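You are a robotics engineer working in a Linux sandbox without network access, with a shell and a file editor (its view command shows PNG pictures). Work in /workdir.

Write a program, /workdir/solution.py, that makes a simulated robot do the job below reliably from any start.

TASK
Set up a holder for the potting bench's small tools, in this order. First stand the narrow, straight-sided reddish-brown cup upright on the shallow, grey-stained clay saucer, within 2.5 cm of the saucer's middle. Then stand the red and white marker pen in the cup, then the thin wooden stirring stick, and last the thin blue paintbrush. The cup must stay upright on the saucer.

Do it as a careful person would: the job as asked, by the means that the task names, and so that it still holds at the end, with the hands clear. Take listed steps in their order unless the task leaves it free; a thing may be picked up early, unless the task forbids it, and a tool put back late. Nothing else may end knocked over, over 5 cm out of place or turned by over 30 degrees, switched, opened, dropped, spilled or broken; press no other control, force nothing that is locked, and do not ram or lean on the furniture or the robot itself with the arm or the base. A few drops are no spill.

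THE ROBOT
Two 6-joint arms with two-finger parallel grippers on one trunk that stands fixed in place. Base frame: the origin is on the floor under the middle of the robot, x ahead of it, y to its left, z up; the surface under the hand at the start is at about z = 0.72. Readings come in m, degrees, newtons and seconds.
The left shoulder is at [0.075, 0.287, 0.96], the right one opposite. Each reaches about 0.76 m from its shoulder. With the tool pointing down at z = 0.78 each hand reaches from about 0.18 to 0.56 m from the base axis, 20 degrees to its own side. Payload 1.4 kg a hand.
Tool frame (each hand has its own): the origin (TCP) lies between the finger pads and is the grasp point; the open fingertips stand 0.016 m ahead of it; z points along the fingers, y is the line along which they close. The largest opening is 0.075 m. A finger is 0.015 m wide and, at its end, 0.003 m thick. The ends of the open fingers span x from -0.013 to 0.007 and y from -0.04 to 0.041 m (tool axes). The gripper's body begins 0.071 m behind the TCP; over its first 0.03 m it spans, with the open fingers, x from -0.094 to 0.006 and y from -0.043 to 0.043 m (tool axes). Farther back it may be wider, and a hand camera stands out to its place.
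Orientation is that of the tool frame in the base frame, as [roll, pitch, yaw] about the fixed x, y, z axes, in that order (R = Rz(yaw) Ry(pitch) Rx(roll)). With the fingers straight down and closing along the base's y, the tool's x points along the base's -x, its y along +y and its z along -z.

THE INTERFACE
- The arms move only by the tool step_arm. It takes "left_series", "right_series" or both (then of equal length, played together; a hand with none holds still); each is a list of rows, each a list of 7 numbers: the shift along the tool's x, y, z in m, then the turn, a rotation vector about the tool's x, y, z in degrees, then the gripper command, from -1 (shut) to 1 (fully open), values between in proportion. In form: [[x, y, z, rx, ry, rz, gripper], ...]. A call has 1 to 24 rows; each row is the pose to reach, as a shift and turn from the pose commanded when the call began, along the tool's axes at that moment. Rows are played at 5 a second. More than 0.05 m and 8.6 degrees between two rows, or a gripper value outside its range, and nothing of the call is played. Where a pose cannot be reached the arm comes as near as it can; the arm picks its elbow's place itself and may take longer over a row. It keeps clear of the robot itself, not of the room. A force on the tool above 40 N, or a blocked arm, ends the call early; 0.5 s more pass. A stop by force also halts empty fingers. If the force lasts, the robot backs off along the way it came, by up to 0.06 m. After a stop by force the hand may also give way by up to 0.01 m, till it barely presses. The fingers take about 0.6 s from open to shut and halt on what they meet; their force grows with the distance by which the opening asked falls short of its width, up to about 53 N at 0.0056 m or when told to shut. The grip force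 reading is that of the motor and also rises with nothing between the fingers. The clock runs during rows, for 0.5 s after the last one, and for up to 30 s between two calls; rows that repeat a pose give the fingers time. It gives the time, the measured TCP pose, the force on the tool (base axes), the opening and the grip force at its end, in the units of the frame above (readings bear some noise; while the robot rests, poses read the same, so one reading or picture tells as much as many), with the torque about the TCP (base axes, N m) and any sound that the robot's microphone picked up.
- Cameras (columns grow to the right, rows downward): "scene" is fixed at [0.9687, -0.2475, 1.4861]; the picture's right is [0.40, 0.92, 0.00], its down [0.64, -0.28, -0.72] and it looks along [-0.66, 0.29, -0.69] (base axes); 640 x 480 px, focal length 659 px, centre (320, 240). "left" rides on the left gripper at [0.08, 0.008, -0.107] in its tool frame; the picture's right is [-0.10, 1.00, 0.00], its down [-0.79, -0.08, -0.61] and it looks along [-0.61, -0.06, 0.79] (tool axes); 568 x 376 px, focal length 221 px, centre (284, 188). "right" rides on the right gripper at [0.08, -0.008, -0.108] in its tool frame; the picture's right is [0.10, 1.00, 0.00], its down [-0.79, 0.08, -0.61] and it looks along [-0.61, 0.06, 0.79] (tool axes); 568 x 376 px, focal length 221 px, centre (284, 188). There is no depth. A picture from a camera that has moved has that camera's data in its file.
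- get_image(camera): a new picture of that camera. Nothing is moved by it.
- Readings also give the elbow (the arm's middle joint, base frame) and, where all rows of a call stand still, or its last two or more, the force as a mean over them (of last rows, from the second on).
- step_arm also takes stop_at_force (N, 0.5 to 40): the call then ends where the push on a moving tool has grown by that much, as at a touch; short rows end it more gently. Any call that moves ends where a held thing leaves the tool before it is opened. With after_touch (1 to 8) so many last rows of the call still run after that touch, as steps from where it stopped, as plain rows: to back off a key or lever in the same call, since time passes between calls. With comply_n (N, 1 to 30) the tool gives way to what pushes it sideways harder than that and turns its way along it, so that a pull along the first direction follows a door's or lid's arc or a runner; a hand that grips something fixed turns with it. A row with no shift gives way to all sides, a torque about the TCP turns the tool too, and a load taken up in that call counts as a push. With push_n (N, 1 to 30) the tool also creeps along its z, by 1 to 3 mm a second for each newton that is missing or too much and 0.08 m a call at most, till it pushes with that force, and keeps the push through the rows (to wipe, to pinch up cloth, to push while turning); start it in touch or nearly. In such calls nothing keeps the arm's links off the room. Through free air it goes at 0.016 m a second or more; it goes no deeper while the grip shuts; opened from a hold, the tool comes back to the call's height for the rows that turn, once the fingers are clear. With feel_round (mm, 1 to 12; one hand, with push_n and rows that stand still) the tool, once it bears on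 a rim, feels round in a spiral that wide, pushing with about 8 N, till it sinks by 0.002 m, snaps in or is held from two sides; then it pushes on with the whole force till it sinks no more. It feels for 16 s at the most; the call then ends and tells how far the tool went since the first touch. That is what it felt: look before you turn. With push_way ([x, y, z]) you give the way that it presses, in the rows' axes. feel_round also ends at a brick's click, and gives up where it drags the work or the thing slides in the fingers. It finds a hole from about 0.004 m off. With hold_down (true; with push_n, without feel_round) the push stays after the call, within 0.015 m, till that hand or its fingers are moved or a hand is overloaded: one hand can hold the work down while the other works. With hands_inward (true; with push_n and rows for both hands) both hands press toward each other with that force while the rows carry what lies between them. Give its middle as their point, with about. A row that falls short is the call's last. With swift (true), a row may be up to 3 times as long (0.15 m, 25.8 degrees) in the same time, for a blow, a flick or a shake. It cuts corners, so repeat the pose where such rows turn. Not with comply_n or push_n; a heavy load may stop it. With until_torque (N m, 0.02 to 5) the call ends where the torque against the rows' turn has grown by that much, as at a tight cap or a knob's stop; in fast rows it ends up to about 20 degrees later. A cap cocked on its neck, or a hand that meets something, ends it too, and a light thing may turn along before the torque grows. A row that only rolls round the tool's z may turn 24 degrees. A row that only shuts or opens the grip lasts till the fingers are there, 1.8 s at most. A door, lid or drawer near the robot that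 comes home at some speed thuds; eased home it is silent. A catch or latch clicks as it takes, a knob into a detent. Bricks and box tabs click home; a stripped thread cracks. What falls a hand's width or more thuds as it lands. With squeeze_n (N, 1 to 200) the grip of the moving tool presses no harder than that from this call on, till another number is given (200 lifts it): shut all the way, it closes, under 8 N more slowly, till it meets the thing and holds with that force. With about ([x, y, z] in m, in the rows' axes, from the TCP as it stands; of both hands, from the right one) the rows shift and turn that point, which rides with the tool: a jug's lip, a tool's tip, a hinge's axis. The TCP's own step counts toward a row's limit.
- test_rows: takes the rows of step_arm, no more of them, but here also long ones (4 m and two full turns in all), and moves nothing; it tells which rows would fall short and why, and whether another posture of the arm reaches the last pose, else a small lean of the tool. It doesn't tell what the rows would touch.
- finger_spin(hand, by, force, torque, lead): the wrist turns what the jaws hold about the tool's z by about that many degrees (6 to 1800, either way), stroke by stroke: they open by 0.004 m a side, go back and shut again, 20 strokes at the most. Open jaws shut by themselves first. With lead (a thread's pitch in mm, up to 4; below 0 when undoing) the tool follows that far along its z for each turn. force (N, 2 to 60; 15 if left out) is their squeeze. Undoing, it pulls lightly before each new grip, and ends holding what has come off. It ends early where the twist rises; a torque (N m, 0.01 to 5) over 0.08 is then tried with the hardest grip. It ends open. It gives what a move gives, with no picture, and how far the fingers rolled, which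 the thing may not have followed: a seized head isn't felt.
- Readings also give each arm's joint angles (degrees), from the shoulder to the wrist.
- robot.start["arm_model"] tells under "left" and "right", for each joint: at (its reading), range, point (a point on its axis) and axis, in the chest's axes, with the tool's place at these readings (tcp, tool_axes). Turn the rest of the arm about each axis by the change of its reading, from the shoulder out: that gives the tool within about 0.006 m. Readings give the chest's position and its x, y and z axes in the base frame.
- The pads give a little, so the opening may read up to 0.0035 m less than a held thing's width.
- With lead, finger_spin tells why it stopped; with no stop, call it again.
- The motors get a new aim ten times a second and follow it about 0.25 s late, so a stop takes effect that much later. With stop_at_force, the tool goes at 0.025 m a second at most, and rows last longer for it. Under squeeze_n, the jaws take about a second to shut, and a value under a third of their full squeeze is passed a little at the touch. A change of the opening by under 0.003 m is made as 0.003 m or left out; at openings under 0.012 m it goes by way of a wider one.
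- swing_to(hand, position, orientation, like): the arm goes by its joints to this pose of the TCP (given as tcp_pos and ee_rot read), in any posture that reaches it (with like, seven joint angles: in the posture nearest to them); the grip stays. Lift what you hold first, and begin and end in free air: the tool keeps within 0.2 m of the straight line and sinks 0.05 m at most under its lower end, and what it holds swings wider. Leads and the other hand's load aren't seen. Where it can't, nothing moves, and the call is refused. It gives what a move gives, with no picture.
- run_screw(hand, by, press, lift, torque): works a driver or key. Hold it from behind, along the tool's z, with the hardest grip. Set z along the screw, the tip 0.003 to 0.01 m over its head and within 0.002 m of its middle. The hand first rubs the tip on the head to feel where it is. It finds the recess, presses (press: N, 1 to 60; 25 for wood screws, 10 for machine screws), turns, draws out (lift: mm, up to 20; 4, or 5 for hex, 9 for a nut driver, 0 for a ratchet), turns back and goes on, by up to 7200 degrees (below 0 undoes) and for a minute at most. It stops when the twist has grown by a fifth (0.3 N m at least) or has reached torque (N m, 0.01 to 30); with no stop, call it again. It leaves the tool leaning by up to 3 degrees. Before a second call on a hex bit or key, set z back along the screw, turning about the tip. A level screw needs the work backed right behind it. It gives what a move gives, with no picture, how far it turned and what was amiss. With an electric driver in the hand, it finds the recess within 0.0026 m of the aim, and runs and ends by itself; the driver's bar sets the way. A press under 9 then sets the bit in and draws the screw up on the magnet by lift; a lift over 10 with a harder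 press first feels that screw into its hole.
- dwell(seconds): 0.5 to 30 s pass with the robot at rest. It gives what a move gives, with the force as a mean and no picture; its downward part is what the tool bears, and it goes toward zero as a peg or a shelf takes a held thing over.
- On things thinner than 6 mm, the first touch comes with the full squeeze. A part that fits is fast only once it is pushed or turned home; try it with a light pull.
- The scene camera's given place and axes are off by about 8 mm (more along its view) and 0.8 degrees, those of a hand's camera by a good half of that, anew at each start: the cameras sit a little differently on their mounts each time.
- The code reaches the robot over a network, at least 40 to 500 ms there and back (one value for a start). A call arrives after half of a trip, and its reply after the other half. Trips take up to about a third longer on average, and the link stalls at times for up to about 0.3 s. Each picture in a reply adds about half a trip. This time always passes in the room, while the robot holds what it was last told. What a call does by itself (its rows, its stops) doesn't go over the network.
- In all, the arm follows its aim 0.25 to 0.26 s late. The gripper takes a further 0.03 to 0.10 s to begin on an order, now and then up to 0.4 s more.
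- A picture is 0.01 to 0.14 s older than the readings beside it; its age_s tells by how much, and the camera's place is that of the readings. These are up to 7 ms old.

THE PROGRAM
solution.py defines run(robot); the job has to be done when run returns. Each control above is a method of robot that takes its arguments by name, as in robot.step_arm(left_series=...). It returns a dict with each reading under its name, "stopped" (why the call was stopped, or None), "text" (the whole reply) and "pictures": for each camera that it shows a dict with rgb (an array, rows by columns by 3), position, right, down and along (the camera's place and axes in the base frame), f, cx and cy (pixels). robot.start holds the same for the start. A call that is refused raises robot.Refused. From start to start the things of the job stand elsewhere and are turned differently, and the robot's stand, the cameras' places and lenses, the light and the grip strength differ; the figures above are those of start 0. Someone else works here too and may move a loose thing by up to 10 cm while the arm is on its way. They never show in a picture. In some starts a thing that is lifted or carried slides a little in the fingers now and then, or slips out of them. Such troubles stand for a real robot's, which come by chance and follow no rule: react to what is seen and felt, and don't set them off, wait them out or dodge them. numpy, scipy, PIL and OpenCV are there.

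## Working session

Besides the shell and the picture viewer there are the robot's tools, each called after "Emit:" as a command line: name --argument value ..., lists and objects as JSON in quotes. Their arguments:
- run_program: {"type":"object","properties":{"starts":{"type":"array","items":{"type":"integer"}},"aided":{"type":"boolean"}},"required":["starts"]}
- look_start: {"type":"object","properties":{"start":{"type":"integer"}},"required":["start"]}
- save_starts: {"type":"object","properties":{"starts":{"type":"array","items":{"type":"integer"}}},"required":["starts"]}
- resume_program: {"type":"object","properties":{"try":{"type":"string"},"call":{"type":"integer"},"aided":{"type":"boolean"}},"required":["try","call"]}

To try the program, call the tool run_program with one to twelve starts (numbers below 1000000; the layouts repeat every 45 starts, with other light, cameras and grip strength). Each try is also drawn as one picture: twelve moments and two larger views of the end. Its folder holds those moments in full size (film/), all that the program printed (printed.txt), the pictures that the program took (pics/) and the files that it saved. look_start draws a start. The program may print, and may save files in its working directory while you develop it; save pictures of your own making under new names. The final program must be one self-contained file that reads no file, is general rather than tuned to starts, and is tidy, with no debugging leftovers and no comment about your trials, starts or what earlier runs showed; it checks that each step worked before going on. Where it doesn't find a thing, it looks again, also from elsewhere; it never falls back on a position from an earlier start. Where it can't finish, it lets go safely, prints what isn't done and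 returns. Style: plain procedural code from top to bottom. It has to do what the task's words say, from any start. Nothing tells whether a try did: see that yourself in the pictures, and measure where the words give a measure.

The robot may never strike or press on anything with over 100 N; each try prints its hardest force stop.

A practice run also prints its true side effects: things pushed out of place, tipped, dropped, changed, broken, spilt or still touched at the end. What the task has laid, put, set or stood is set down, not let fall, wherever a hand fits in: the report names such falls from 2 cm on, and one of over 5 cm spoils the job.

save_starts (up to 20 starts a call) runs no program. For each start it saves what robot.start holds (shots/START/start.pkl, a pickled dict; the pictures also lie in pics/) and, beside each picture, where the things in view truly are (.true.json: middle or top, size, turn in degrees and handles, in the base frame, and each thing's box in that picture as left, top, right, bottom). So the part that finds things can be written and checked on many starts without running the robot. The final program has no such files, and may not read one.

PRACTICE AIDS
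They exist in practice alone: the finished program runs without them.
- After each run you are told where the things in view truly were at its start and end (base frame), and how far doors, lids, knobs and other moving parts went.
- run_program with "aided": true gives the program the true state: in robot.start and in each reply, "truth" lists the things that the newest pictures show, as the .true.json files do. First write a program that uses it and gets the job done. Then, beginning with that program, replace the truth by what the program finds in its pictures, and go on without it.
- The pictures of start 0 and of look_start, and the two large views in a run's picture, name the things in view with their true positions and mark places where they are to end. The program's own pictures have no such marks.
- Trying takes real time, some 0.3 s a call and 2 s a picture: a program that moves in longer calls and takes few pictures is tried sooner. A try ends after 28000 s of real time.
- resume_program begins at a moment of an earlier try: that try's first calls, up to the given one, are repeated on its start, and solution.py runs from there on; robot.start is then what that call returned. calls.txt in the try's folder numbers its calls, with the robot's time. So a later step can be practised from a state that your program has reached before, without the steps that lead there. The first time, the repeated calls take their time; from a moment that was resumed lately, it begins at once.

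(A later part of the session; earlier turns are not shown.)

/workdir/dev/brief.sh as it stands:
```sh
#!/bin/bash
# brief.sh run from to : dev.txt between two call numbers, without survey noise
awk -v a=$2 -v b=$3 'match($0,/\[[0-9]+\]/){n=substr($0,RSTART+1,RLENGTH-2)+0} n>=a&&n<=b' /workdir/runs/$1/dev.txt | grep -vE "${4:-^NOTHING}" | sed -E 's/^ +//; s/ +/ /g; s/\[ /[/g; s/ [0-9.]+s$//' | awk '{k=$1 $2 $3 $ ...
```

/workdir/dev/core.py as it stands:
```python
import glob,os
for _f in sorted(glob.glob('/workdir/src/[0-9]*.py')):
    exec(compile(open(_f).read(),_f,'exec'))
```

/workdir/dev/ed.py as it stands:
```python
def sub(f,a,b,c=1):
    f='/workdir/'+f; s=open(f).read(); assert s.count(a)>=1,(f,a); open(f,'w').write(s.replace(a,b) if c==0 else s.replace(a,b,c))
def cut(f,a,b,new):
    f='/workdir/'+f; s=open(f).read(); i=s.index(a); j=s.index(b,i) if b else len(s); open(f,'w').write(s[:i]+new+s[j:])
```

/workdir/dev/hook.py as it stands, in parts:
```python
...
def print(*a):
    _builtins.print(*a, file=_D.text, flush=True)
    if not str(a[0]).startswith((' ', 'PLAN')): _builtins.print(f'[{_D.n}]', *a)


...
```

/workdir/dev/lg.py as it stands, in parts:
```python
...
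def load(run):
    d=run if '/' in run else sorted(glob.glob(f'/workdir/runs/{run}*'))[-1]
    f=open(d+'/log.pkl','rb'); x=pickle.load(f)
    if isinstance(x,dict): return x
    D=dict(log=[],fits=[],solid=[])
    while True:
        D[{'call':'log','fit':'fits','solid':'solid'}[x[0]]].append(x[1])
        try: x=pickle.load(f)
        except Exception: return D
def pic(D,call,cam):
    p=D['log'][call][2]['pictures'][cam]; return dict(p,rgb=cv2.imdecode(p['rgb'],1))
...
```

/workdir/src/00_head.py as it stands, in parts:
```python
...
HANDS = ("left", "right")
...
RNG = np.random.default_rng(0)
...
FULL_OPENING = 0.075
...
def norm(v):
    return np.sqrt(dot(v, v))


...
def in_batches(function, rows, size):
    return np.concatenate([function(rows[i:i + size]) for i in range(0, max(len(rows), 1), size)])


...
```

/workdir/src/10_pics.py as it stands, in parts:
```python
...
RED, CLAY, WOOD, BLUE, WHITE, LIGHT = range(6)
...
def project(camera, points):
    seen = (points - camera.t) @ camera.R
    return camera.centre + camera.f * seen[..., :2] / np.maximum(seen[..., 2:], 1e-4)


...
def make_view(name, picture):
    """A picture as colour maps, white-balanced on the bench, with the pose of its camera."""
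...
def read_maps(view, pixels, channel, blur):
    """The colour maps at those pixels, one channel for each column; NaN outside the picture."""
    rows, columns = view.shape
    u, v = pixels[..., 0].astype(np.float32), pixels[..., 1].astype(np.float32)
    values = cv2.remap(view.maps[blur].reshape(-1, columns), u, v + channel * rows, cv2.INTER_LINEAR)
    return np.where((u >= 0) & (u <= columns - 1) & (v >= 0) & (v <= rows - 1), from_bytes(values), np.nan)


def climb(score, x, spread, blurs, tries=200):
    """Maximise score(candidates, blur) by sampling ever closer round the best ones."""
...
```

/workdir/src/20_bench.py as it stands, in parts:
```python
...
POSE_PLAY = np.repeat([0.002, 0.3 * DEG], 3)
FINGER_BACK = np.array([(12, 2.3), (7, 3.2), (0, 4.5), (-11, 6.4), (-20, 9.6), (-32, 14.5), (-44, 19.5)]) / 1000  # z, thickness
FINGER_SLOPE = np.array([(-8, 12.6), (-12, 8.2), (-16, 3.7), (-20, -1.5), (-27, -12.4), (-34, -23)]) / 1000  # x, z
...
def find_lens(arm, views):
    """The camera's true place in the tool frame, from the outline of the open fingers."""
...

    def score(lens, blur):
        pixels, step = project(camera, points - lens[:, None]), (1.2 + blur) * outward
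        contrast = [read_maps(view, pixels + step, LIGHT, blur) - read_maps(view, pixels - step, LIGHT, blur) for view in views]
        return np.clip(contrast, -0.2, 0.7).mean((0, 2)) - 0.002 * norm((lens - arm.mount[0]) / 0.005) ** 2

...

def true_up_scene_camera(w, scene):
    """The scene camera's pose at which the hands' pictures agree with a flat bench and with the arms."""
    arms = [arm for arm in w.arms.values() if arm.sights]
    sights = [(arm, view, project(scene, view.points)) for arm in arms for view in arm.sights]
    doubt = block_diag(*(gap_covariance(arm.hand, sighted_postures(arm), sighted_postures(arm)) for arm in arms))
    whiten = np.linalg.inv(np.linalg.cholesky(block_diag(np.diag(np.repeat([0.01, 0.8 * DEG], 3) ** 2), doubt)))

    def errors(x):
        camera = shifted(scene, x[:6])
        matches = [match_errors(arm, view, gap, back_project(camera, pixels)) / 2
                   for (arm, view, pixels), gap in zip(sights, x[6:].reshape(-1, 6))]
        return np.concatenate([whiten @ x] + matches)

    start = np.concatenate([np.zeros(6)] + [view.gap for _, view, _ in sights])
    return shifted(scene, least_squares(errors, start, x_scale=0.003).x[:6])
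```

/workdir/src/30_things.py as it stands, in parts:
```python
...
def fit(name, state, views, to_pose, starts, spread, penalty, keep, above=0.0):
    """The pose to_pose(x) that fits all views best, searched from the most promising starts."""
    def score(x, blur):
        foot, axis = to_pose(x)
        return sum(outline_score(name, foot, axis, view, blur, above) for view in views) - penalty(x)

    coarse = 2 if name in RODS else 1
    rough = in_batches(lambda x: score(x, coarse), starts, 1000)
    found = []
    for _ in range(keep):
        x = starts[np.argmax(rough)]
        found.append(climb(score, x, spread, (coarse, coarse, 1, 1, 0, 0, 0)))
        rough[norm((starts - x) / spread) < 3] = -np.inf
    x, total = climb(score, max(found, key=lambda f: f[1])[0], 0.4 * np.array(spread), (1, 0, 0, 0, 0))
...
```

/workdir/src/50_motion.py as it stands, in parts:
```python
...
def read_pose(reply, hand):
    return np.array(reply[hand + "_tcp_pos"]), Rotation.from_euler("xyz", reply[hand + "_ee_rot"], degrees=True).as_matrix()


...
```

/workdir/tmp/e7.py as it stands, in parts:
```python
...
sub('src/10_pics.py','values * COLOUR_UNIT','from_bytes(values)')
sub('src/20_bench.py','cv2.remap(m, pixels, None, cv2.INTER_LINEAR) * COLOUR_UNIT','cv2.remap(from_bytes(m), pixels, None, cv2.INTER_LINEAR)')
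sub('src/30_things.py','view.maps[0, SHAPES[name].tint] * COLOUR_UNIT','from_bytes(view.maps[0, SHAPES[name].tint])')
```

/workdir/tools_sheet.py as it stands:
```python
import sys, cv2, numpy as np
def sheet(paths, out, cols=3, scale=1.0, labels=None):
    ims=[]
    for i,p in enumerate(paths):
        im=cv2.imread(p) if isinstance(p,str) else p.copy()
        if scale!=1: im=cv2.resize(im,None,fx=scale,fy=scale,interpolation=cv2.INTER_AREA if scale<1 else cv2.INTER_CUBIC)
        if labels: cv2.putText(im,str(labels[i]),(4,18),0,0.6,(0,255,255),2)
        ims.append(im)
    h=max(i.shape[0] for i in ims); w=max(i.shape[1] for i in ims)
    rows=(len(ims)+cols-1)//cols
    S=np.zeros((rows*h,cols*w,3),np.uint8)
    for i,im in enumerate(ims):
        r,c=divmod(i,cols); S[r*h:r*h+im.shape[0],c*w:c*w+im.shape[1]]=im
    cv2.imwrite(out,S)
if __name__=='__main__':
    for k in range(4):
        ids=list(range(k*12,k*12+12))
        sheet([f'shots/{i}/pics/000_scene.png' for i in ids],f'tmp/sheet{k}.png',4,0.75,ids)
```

```bash
cd /workdir && grep -E "lens|scene " runs/009_start*/dev.txt; dev/brief.sh 009_start97 0 130 'fit|view' | head -70; cat runs/009_start97/calls.txt | sed -n '165,172p'
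```

```text
runs/009_start103/dev.txt:   lens [-0.8  1.5 -3. ]
runs/009_start103/dev.txt:   lens [ 0.5  3.3 -5.5]
runs/009_start103/dev.txt:   scene [-30.3   0.8 -18.1] [-0.04, 0.31, -3.34]
runs/009_start107/dev.txt:   lens [-0.2 -0.1 -2.1]
runs/009_start107/dev.txt:   lens [-11.5  -1.3   7.4]
runs/009_start107/dev.txt:   scene [ 14.5  23.5 -12.1] [-0.06, -0.01, -0.01]
runs/009_start109/dev.txt:   lens [ 2.6 -1.5 -3.5]
runs/009_start109/dev.txt:   lens [ 2.1  0.1 -3.6]
runs/009_start109/dev.txt:   scene [-5.6 -5.  -4.2] [0.32, 0.13, 0.45]
runs/009_start117/dev.txt:   lens [-4.1 -3.4  4.1]
runs/009_start117/dev.txt:   lens [-8.2 -0.1  6.2]
runs/009_start117/dev.txt:   scene [ -6.9   7.5 -23. ] [0.11, -0.21, 0.35]
runs/009_start121/dev.txt:   lens [ 0.6  3.6 -3. ]
runs/009_start121/dev.txt:   lens [-3.8 -4.1 10.1]
runs/009_start121/dev.txt:   scene [  3.9 -26.8 -17. ] [1.44, 0.99, -0.92]
runs/009_start123/dev.txt:   lens [-8.7 -2.9  7. ]
runs/009_start123/dev.txt:   lens [-1.4  1.5 -3.4]
runs/009_start123/dev.txt:   scene [-0.2 13.8  5.7] [0.08, 0.16, -0.86]
runs/009_start127/dev.txt:   lens [-2.6 -0.4 -3.7]
runs/009_start127/dev.txt:   lens [1.7 6.6 8.6]
runs/009_start127/dev.txt:   scene [-5.9 10.8  1.7] [-0.47, 0.01, 1.51]
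runs/009_start97/dev.txt:   lens [-8.1  8.9 -2.2]
runs/009_start97/dev.txt:   lens [-0.3  2.3  0.4]
runs/009_start97/dev.txt:   scene [-9.1 16.1 -2.7] [0.47, 0.54, 1.27]
[3] t=5 at left [290. 300. 1000.] q[0 0 100 80 0 0] err[-0.3 0.4 0. ] 0.3deg F[3.4 -0.5 2. ] w75.0
[4] t=8 at right [290. -300. 1000.] q[0 0 100 80 0 0] err[-1.6 1.7 1.1] 0.5deg F[0.6 -0.5 0.1] w75.0
[6] t=12 at left [380. 270. 990.] q[-5 -3 106 54 -11 38] err[-0.2 -0.4 0.9] 0.3deg F[1.8 0.8 0.7] w75.0
[8] t=16 at left [280. 70. 970.] q[-42 9 93 71 0 -27] err[-0.2 -1.4 -2.2] 0.6deg F[-2.1 2.1 -1.9] w75.0
[10] t=20 at left [270. 90. 960.] q[-58 -12 119 54 31 -74] err[-1.5 0.6 1.2] 0.4deg F[2.3 -2.9 1.3] w75.0
[12] t=24 at left [430. 90. 970.] q[-30 24 74 72 6 -90] err[0.4 1.7 -2.3] 0.4deg F[-5. 3.1 -1.8] w75.0
[14] t=27 at left [390. 280. 1000.] q[4 -1 100 64 -7 -68] err[0.8 0.4 0.5] 0.2deg F[3.9 -0.5 1.4] w75.0
[17] t=35 at left [280. 300. 970.] q[-15 -37 134 51 11 23] err[0.1 -0.3 1.2] 0.4deg F[1.6 0.5 2.9] w75.0
[19] t=39 at left [290. 300. 1000.] q[-1 -6 102 80 0 -1] err[-0.6 0.6 -2.3] 0.9deg F[-2. -0.5 -1. ] w75.0
[20] t=43 at right [380. -270. 990.] q[5 -3 106 54 10 -38] err[-0.1 -0.5 0.2] 0.2deg F[1.9 -0.1 0.5] w75.0
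[22] t=46 at right [280. -70. 970.] q[42 14 91 70 -1 26] err[0.9 -0.6 -2.4] 0.6deg F[-2.1 -3.4 -2.3] w75.0
[24] t=50 at right [270. -90. 960.] q[55 -8 118 52 -32 68] err[0.4 0.2 1.5] 0.5deg F[1.9 1.7 1. ] w75.0
[26] t=55 at right [430. -90. 970.] q[26 27 73 72 -8 84] err[-0.9 1.1 -2.8] 0.7deg F[-4.8 -1.8 -2.7] w75.0
[28] t=58 at right [390. -280. 1000.] q[-7 3 98 64 6 62] err[1. 0.4 0.8] 0.2deg F[4. 0.1 2.1] w75.0
[31] t=66 at right [280. -300. 970.] q[13 -31 133 49 -12 -27] err[-0.4 -0.4 0.4] 0.3deg F[2.2 0.2 1.6] w75.0
[33] t=70 at right [290. -300. 1000.] q[-1 1 100 79 -1 -2] err[-0.7 0.5 -2.7] 1.0deg F[-3. 0.5 -2.4] w75.0
lens [-8.1 8.9 -2.2]
lens [-0.3 2.3 0.4]
scene [-9.1 16.1 -2.7] [0.47, 0.54, 1.27]
PLAN cup to saucer right side1 flipFalse v-0.00 s60 tilt51 spin-24 goal118[]
[35] t=106 at right [608.9 -266.4 860. ] q[6 45 75 25 -19 24] err[-0.3 -1.3 -0.7] 0.2deg F[-6.5 -1. 0.4] w75.0
TRUTH [38] stick cup moved 57 to [0.626, -0.338, 0.76] tilt 0
[38] t=109 at right [609.4 -266.7 825. ] q[6 48 78 19 -20 24] err[0.9 -0.5 0.6] 0.3deg F[0.4 -1. 1.5] w75.0
Interrupted: the cup has moved.
[41] t=112 at right [608.9 -266.4 860. ] q[6 45 75 24 -20 24] err[0.1 -0.4 -1.5] 0.1deg F[3.7 -0.8 -2. ] w75.0
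[42] t=116 at right [290. -300. 1000.] q[-1 1 99 79 -1 -1] err[-0.2 0.5 0.8] 0.5deg F[2.2 -0.2 1.4] w75.0
[44] t=120 at left [356.3 247.5 977.8] q[-8 -10 112 50 -13 41] err[-1.9 0.2 2.1] 0.3deg F[0.5 -0.4 0.9] w75.0
[46] t=125 at left [278.3 79.1 967.1] q[-42 13 89 71 -1 -29] err[0.2 0.7 -1.8] 0.5deg F[-2.1 1.8 -1.6] w75.0
[48] t=129 at left [279.3 99.8 972.2] q[-57 -6 111 59 34 -75] err[0.9 -1.6 0.9] 0.6deg F[1.1 -3.3 1.3] w75.0
[50] t=133 at left [448.8 128.8 964.9] q[-21 34 59 77 2 -60] err[-0.8 0.7 -1.6] 0.4deg F[-6.4 2.1 -2.1] w75.0
[52] t=136 at left [368. 259. 995.1] q[2 -7 106 56 -10 -56] err[0.9 -0.6 2.1] 0.2deg F[3.3 -1.1 2.6] w75.0
[55] t=144 at left [280.1 292.9 964.9] q[-13 -36 133 47 7 29] err[-0.7 0.1 1.3] 0.3deg F[2.1 0.5 2.9] w75.0
[57] t=148 at left [290. 300. 1000.] q[0 1 97 80 -1 1] err[0.2 0.1 -3.2] 0.8deg F[-2.9 -0.8 -1.9] w75.0
[58] t=151 at right [409. -271.8 994.7] q[4 9 91 60 5 -32] err[0.6 0.2 -2.3] 0.4deg F[-4.8 -1.6 -1.6] w75.0
[60] t=156 at right [250.6 -32.6 971.3] q[49 18 85 74 -1 33] err[1.4 -1.5 -1.8] 0.2deg F[-1.6 -2.8 -2.2] w75.0
[62] t=160 at right [260.7 -67.8 963.8] q[60 -6 116 53 -38 83] err[0.2 1.1 2.6] 0.5deg F[0.9 3. 1.4] w75.0
[64] t=164 at right [450.9 -93.8 967.7] q[23 30 69 68 -7 76] err[-1.5 0.8 -1.6] 0.3deg F[-5.4 -1.4 -2.1] w75.0
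[66] t=167 at right [372.7 -255.9 1005.9] q[-6 -5 107 58 8 69] err[1.2 0.1 1.3] 0.4deg F[3.4 -0.6 1.1] w75.0
[69] t=176 at right [253.3 -326.5 975.9] q[6 -39 135 52 -10 -36] err[0.6 0.5 1.7] 0.4deg F[1.1 -0.5 0.9] w75.0
[71] t=180 at right [290. -300. 1000.] q[-1 1 99 79 -1 -1] err[-1.2 0.3 -1.7] 0.7deg F[-2.6 0.5 -1.8] w75.0
PLAN cup to saucer right side1 flipFalse v-0.00 s60 tilt49 spin-32 goal105[]
[73] t=205 at right [621.4 -322.1 860. ] q[1 48 71 26 -23 27] err[-0.5 -0.1 -1.9] 0.4deg F[-6.1 -1.3 -0.3] w75.0
[76] t=208 at right [621.5 -322.4 825. ] q[1 50 74 20 -23 27] err[0.2 -1.1 1.8] 0.3deg F[0.6 0.2 2.1] w75.0
[79] t=213 at right [621.7 -322.9 778. ] q[1 55 77 12 -23 26] err[-0.7 -0.3 -1.5] 0.3deg F[0.6 -0.3 1.7] w75.0
[80] grip right 0 -> 57.0 22.5N
TRUTH [81] stick cup moved 39 to [0.616, -0.339, 0.798] tilt 2
[81] t=218 at right [621.7 -322.9 830. ] q[1 51 75 21 -23 26] err[-9.1 -1. -16. ] 2.4deg F[0.1 0.1 -3.9] w57.0
goal 105[]
TRUTH [82] stick cup moved 282 to [0.519, -0.074, 0.804] tilt 1
[82] t=223 at right [512.6 -57.8 824.6] q[29 38 98 5 -11 11] err[-3.8 -1.5 -4.2] 1.3deg F[4.8 2.8 -3.8] w57.0
[83] t=228 at left [507.4 75.1 777.1] q[-18 42 109 -20 -22 -33] err[0.9 0.5 0.8] 0.2deg F[0. 0.2 2.9] w75.0
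load foot[39. -3.4 35.7] axis[-71. 2.4 -70.4]
goal 105[]
[87] t=232 at right [515. -55.1 822.9] q[29 36 103 -5 -11 11] err[-1.8 -2.5 -3.3] 0.8deg F[5.3 2.2 -2.9] w57.0
TRUTH [88] stick cup moved 16 to [0.525, -0.068, 0.789] tilt 5
[88] t=234 at right [515. -55.1 801.9] q[29 39 104 -8 -11 11] err[-0.9 -0.1 1. ] 0.5deg F[-0.8 -0.1 1.4] w57.0
load foot[37. -2.9 41.4] axis[-61.7 2.1 -78.6]
TRUTH [92] stick cup moved 13 to [0.526, -0.064, 0.777] tilt 2
[92] t=238 at right [517.9 -54.5 790.5] q[29 43 96 2 -9 12] err[-0.5 1.3 -0.2] 0.6deg F[-3.7 -2. -0.9] w57.0
load foot[41.9 -4.3 33.6] axis[-72.6 3.2 -68.7]
TRUTH [96] stick cup moved 13 to [0.532, -0.066, 0.766] tilt 2
[96] t=242 at right [518. -53.6 777.6] q[29 43 105 -16 -11 11] err[4. 2.3 1.7] 1.1deg F[2. 1.1 -0.9] w57.0
[97] t=243 at right [521.9 -51.3 777.3] q[29 43 105 -17 -11 11] err[0.4 -0.9 1.5] 0.2deg F[-3. -1.6 2.1] w57.0
[98] grip right 75 -> 75.0 0.0N
[99] t=249 at right [518. -53.6 858.6] q[29 32 102 -1 -11 11] err[-0.6 -0.5 -3.9] 0.2deg F[0.3 -1. -3. ] w75.0
[102] t=254 at left [290. 300. 1000.] q[0 0 97 80 -1 1] err[-0.3 -0.7 -0.9] 0.3deg F[-0.7 -0.6 -0.9] w75.0
[103] t=259 at right [290. -300. 1000.] q[-1 1 99 79 -1 -1] err[1.1 -0.3 0.9] 0.5deg F[0.6 -0.6 -0.7] w75.0
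PLAN marker to cup none
PLAN marker to bench right side1 flipTrue v-0.20 s35 tilt16 spin-0 goal62[314.7 -178.8]
[105] t=273 at right [268.1 -274.8 785.8] q[6 30 122 43 -1 0] err[-0.6 -0.5 -1.9] 0.4deg F[0. -0.8 2. ] w39.8
165 393.5 s step_arm
166 393.6 s get_image
167 393.9 s get_image
168 396.5 s step_arm
169 398.3 s step_arm
170 399.1 s swing_to
171 400.4 s step_arm
172 403.0 s step_arm
```

```bash
cd /workdir && cat > tmp/v1.py <<'E'
import sys; sys.path.insert(0,'/workdir/dev')
from lg import *
D=load('009_start97')
ims=[]
for c in (166,209,234,262):
    cam=list(D['log'][c][2]['pictures'])[0]
    im=pic(D,c,cam)['rgb'][...,::-1].copy()
    ims.append(cv2.resize(im[60:300,140:430],None,fx=2.5,fy=2.5,interpolation=cv2.INTER_CUBIC))
cv2.imwrite('/workdir/tmp/a.png',np.vstack([np.hstack(ims[:2]),np.hstack(ims[2:])]))
E
python3 tmp/v1.py
```

```text
(no output)
```

View /workdir/tmp/a.png

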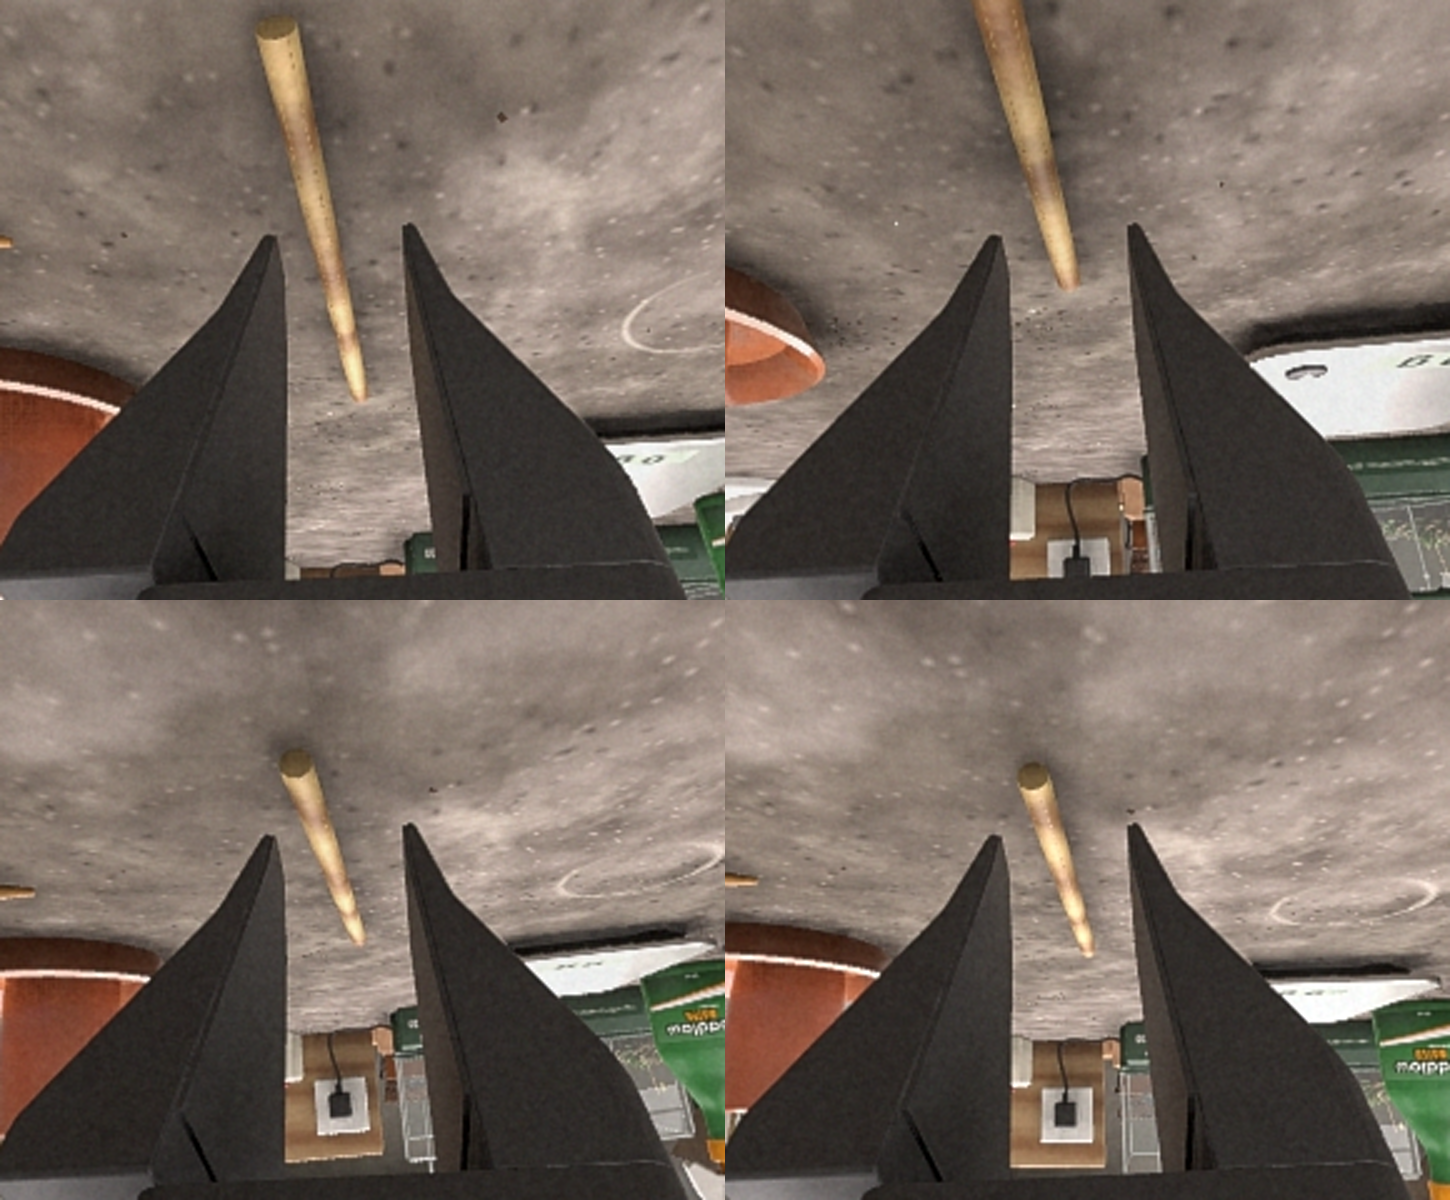

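```bash
cd /workdir && cat dev/core.py | head -20; cat > dev/t_lens.py <<'E'
import sys; sys.path.insert(0,'/workdir/dev')
from lg import *
import re
ims=[];lab=[]
for run in sys.argv[1:]:
    D=load(run); d=sorted(glob.glob(f'/workdir/runs/{run}*'))[-1]
    L=[np.array([float(x) for x in re.findall(r'-?\d+\.?\d*',l)])/1000 for l in open(d+'/dev.txt') if l.startswith('   lens')]
    for hand,l in zip(HANDS,L):
        r=D['log'][0][2]; p,R=read_pose(r,hand); v=make_view(hand,pic(D,0,hand)); mount=((v.t-p)@R,R.T@v.R)
        c=[n for n,(k,kw,r) in enumerate(D['log']) if k=='get_image' and kw['camera']==hand][1]
        im=pic(D,c,hand)['rgb'][...,::-1].copy(); s=4; im=cv2.resize(im[130:290,170:400],None,fx=s,fy=s,interpolation=cv2.INTER_CUBIC)
        cam=Record(t=mount[0]+l,R=mount[1],f=v.f,centre=v.centre)
        for side in (1,-1):
            face=side*FULL_OPENING/2
            P=[(0.007, face + side * t, z) for z,t in FINGER_BACK]+[(x,face+side*0.0005,z) for x,z in FINGER_SLOPE]+[(0.007,face+side*0.0015,0.015)]
            for u in project(cam,np.array(P)): cv2.circle(im,tuple(((u-[170,130]+0.5)*s).round().astype(int).tolist()),2,(0,255,0),-1)
        cv2.putText(im,f'{run} {hand} {l*1000}',(5,20),0,0.7,(0,255,255),2)
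        ims.append(im)
cv2.imwrite('/workdir/tmp/a.png',np.vstack([np.hstack(ims[i:i+2]) for i in range(0,len(ims),2)]))
E
python3 dev/t_lens.py 009_start97 009_start107
```

```text
import glob,os
for _f in sorted(glob.glob('/workdir/src/[0-9]*.py')):
    exec(compile(open(_f).read(),_f,'exec'))
```

View /workdir/tmp/a.png

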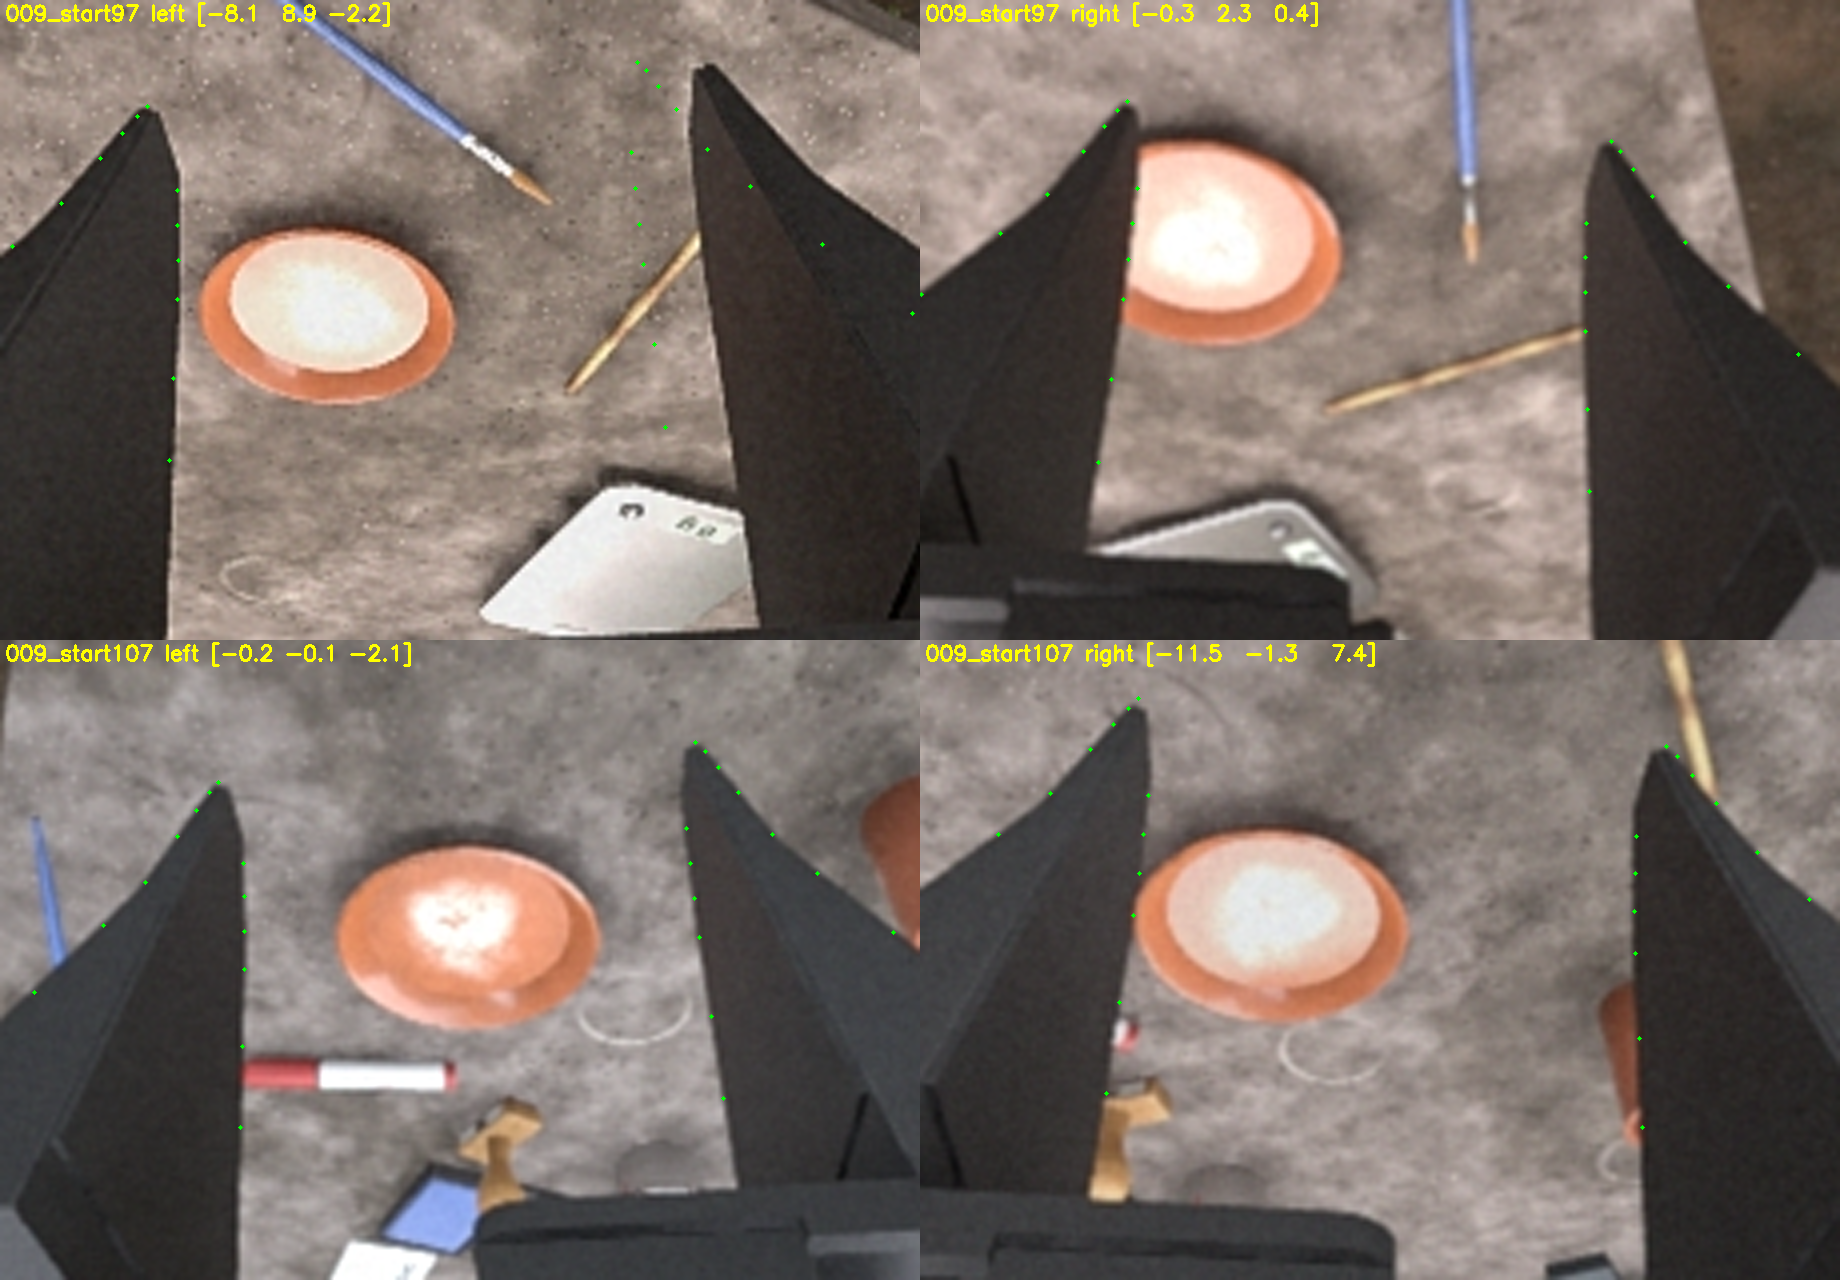

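```bash
cd /workdir && cp -r src tmp/src_v3 && python3 - <<'E'
import sys; sys.path.insert(0,'dev')
from ed import *
cut('src/20_bench.py','    def score(lens, blur):','def true_up_scene_camera','''    def score(x, blur):
        pixels, step = project(camera, points - arm.mount[0] - (x @ camera.R.T)[:, None]), (1.2 + blur) * outward
        contrast = [read_maps(view, pixels + step, LIGHT, blur) - read_maps(view, pixels - step, LIGHT, blur) for view in views]
        return np.clip(contrast, -0.2, 0.7).mean((0, 2)) - 0.002 * norm(x / LENS_DOUBT) ** 2

    starts = RNG.uniform(-3.5, 3.5, (40000, 3)) * LENS_DOUBT
    x = starts[np.argmax(in_batches(lambda x: score(x, 2), starts, 2000))]
    return arm.mount[0] + camera.R @ climb(score, x, 0.4 * LENS_DOUBT, (2, 1, 1, 0, 0, 0), 1000)[0]


''')
sub('src/20_bench.py','FINGER_BACK =','LENS_DOUBT = np.array([0.005, 0.005, 0.009])\nFINGER_BACK =')
E
cat > dev/t_lens2.py <<'E'
import sys; sys.path.insert(0,'/workdir/dev')
from lg import *
import re,time
for d in sorted(glob.glob('/workdir/runs/00[6-9]*')):
    try: D=load(d)
    except Exception as e: continue
    for hand in HANDS:
        r=D['log'][0][2]; p,R=read_pose(r,hand); v=make_view(hand,pic(D,0,hand)); mount=((v.t-p)@R,R.T@v.R)
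        cs=[n for n,(k,kw,r) in enumerate(D['log']) if k=='get_image' and kw['camera']==hand][:6]
        if len(cs)<3: continue
        vs=[make_view(hand,pic(D,c,hand)) for c in cs]
        arm=Record(mount=mount,lens=mount[0]); t=time.time()
        a=[(find_lens(arm,vs)-mount[0]) for _ in range(2)]
        print(d[-12:],hand,a[0]*1000,'cam',a[0]@mount[1]*1000,'rep',norm(a[0]-a[1])*1000,f'{(time.time()-t)/2:.1f}s')
E
python3 dev/t_lens2.py
```

```text
s/006_start0 left [-5.98 -3.93 -3.46] cam [-3.34  7.12  1.15] rep 0.05676950617138189 0.1s
s/006_start0 right [-2.11  1.37 -3.34] cam [ 1.16  3.81 -1.26] rep 0.008280558197126092 0.1s
s/007_start1 left [-2.91 -0.65 -2.22] cam [-0.37  3.7   0.06] rep 0.027636280991387104 0.1s
s/007_start1 right [-0.52  1.7  -1.73] cam [ 1.64  1.6  -0.96] rep 0.0159264407495057 0.1s
s/007_start2 left [-1.88 -4.4   8.23] cam [-4.2  -3.24  7.9 ] rep 0.0053149965419898165 0.1s
s/007_start2 right [ 0.88 -0.72 -0.85] cam [-0.63 -0.22 -1.25] rep 0.015132856896105829 0.1s
s/007_start3 left [-4.94  0.83  3.54] cam [1.3  1.66 5.76] rep 0.08878543941514995 0.1s
s/007_start3 right [-3.69  5.93  5.53] cam [ 5.54 -0.02  6.98] rep 0.016450758543954218 0.1s
/008_start55 left [-1.88  2.69  5.56] cam [ 2.87 -2.13  5.38] rep 0.0348206900394238 0.1s
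/008_start55 right [ 0.58 -1.95 -1.44] cam [-1.88  0.28 -1.61] rep 0.014434514496944752 0.1s
/008_start57 left [ 0.94 -1.57 -1.55] cam [-1.66  0.33 -1.7 ] rep 0.029134915311580262 0.1s
/008_start57 right [9.64 0.95 0.84] cam [ 1.87 -8.04 -5.14] rep 0.008696458466730506 0.1s
009_start103 left [-0.82  1.47 -2.94] cam [ 1.54  2.34 -1.91] rep 0.07237202758780972 0.1s
009_start103 right [ 0.5   3.29 -5.45] cam [ 3.32  3.21 -4.42] rep 0.027302418888552393 0.1s
009_start107 left [-0.22 -0.14 -2.08] cam [-0.12  1.46 -1.51] rep 0.025733375644140643 0.1s
009_start107 right [-11.47  -1.24   7.42] cam [-2.35  4.39 12.78] rep 0.014618375718853339 0.1s
009_start109 left [ 2.65 -1.5  -3.56] cam [-1.74  0.21 -4.34] rep 0.06198516955855247 0.1s
009_start109 right [ 2.08  0.13 -3.6 ] cam [ 0.34  0.57 -4.1 ] rep 0.022676813192693553 0.1s
009_start117 left [-4.17 -3.42  4.18] cam [-2.99  0.98  6.05] rep 0.051739396420815376 0.1s
009_start117 right [-8.18 -0.06  6.16] cam [-0.86  2.67  9.85] rep 0.014108523370155137 0.1s
009_start121 left [ 0.61  3.59 -2.96] cam [ 3.52  1.06 -2.93] rep 0.0028538470297720083 0.1s
009_start121 right [-3.84 -4.11 10.08] cam [-4.47 -3.48 10.06] rep 0.03999035261980674 0.1s
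009_start123 left [-8.67 -2.88  7.01] cam [-2.02  2.78 10.99] rep 0.016665941555675228 0.1s
009_start123 right [-1.33  1.54 -3.43] cam [ 1.41  3.27 -1.81] rep 0.027102543469925074 0.1s
009_start127 left [-2.6  -0.46 -3.64] cam [-0.19  4.31 -1.27] rep 0.04625577870708858 0.1s
009_start127 right [1.72 6.59 8.6 ] cam [ 6.73 -6.11  6.14] rep 0.03821692581039105 0.1s
/009_start97 left [-15.83   2.7   12.54] cam [ 4.24  4.59 19.39] rep 0.015292135641027129 0.1s
/009_start97 right [-0.35  2.3   0.36] cam [2.26 0.23 0.64] rep 0.0691477703961196 0.1s
```

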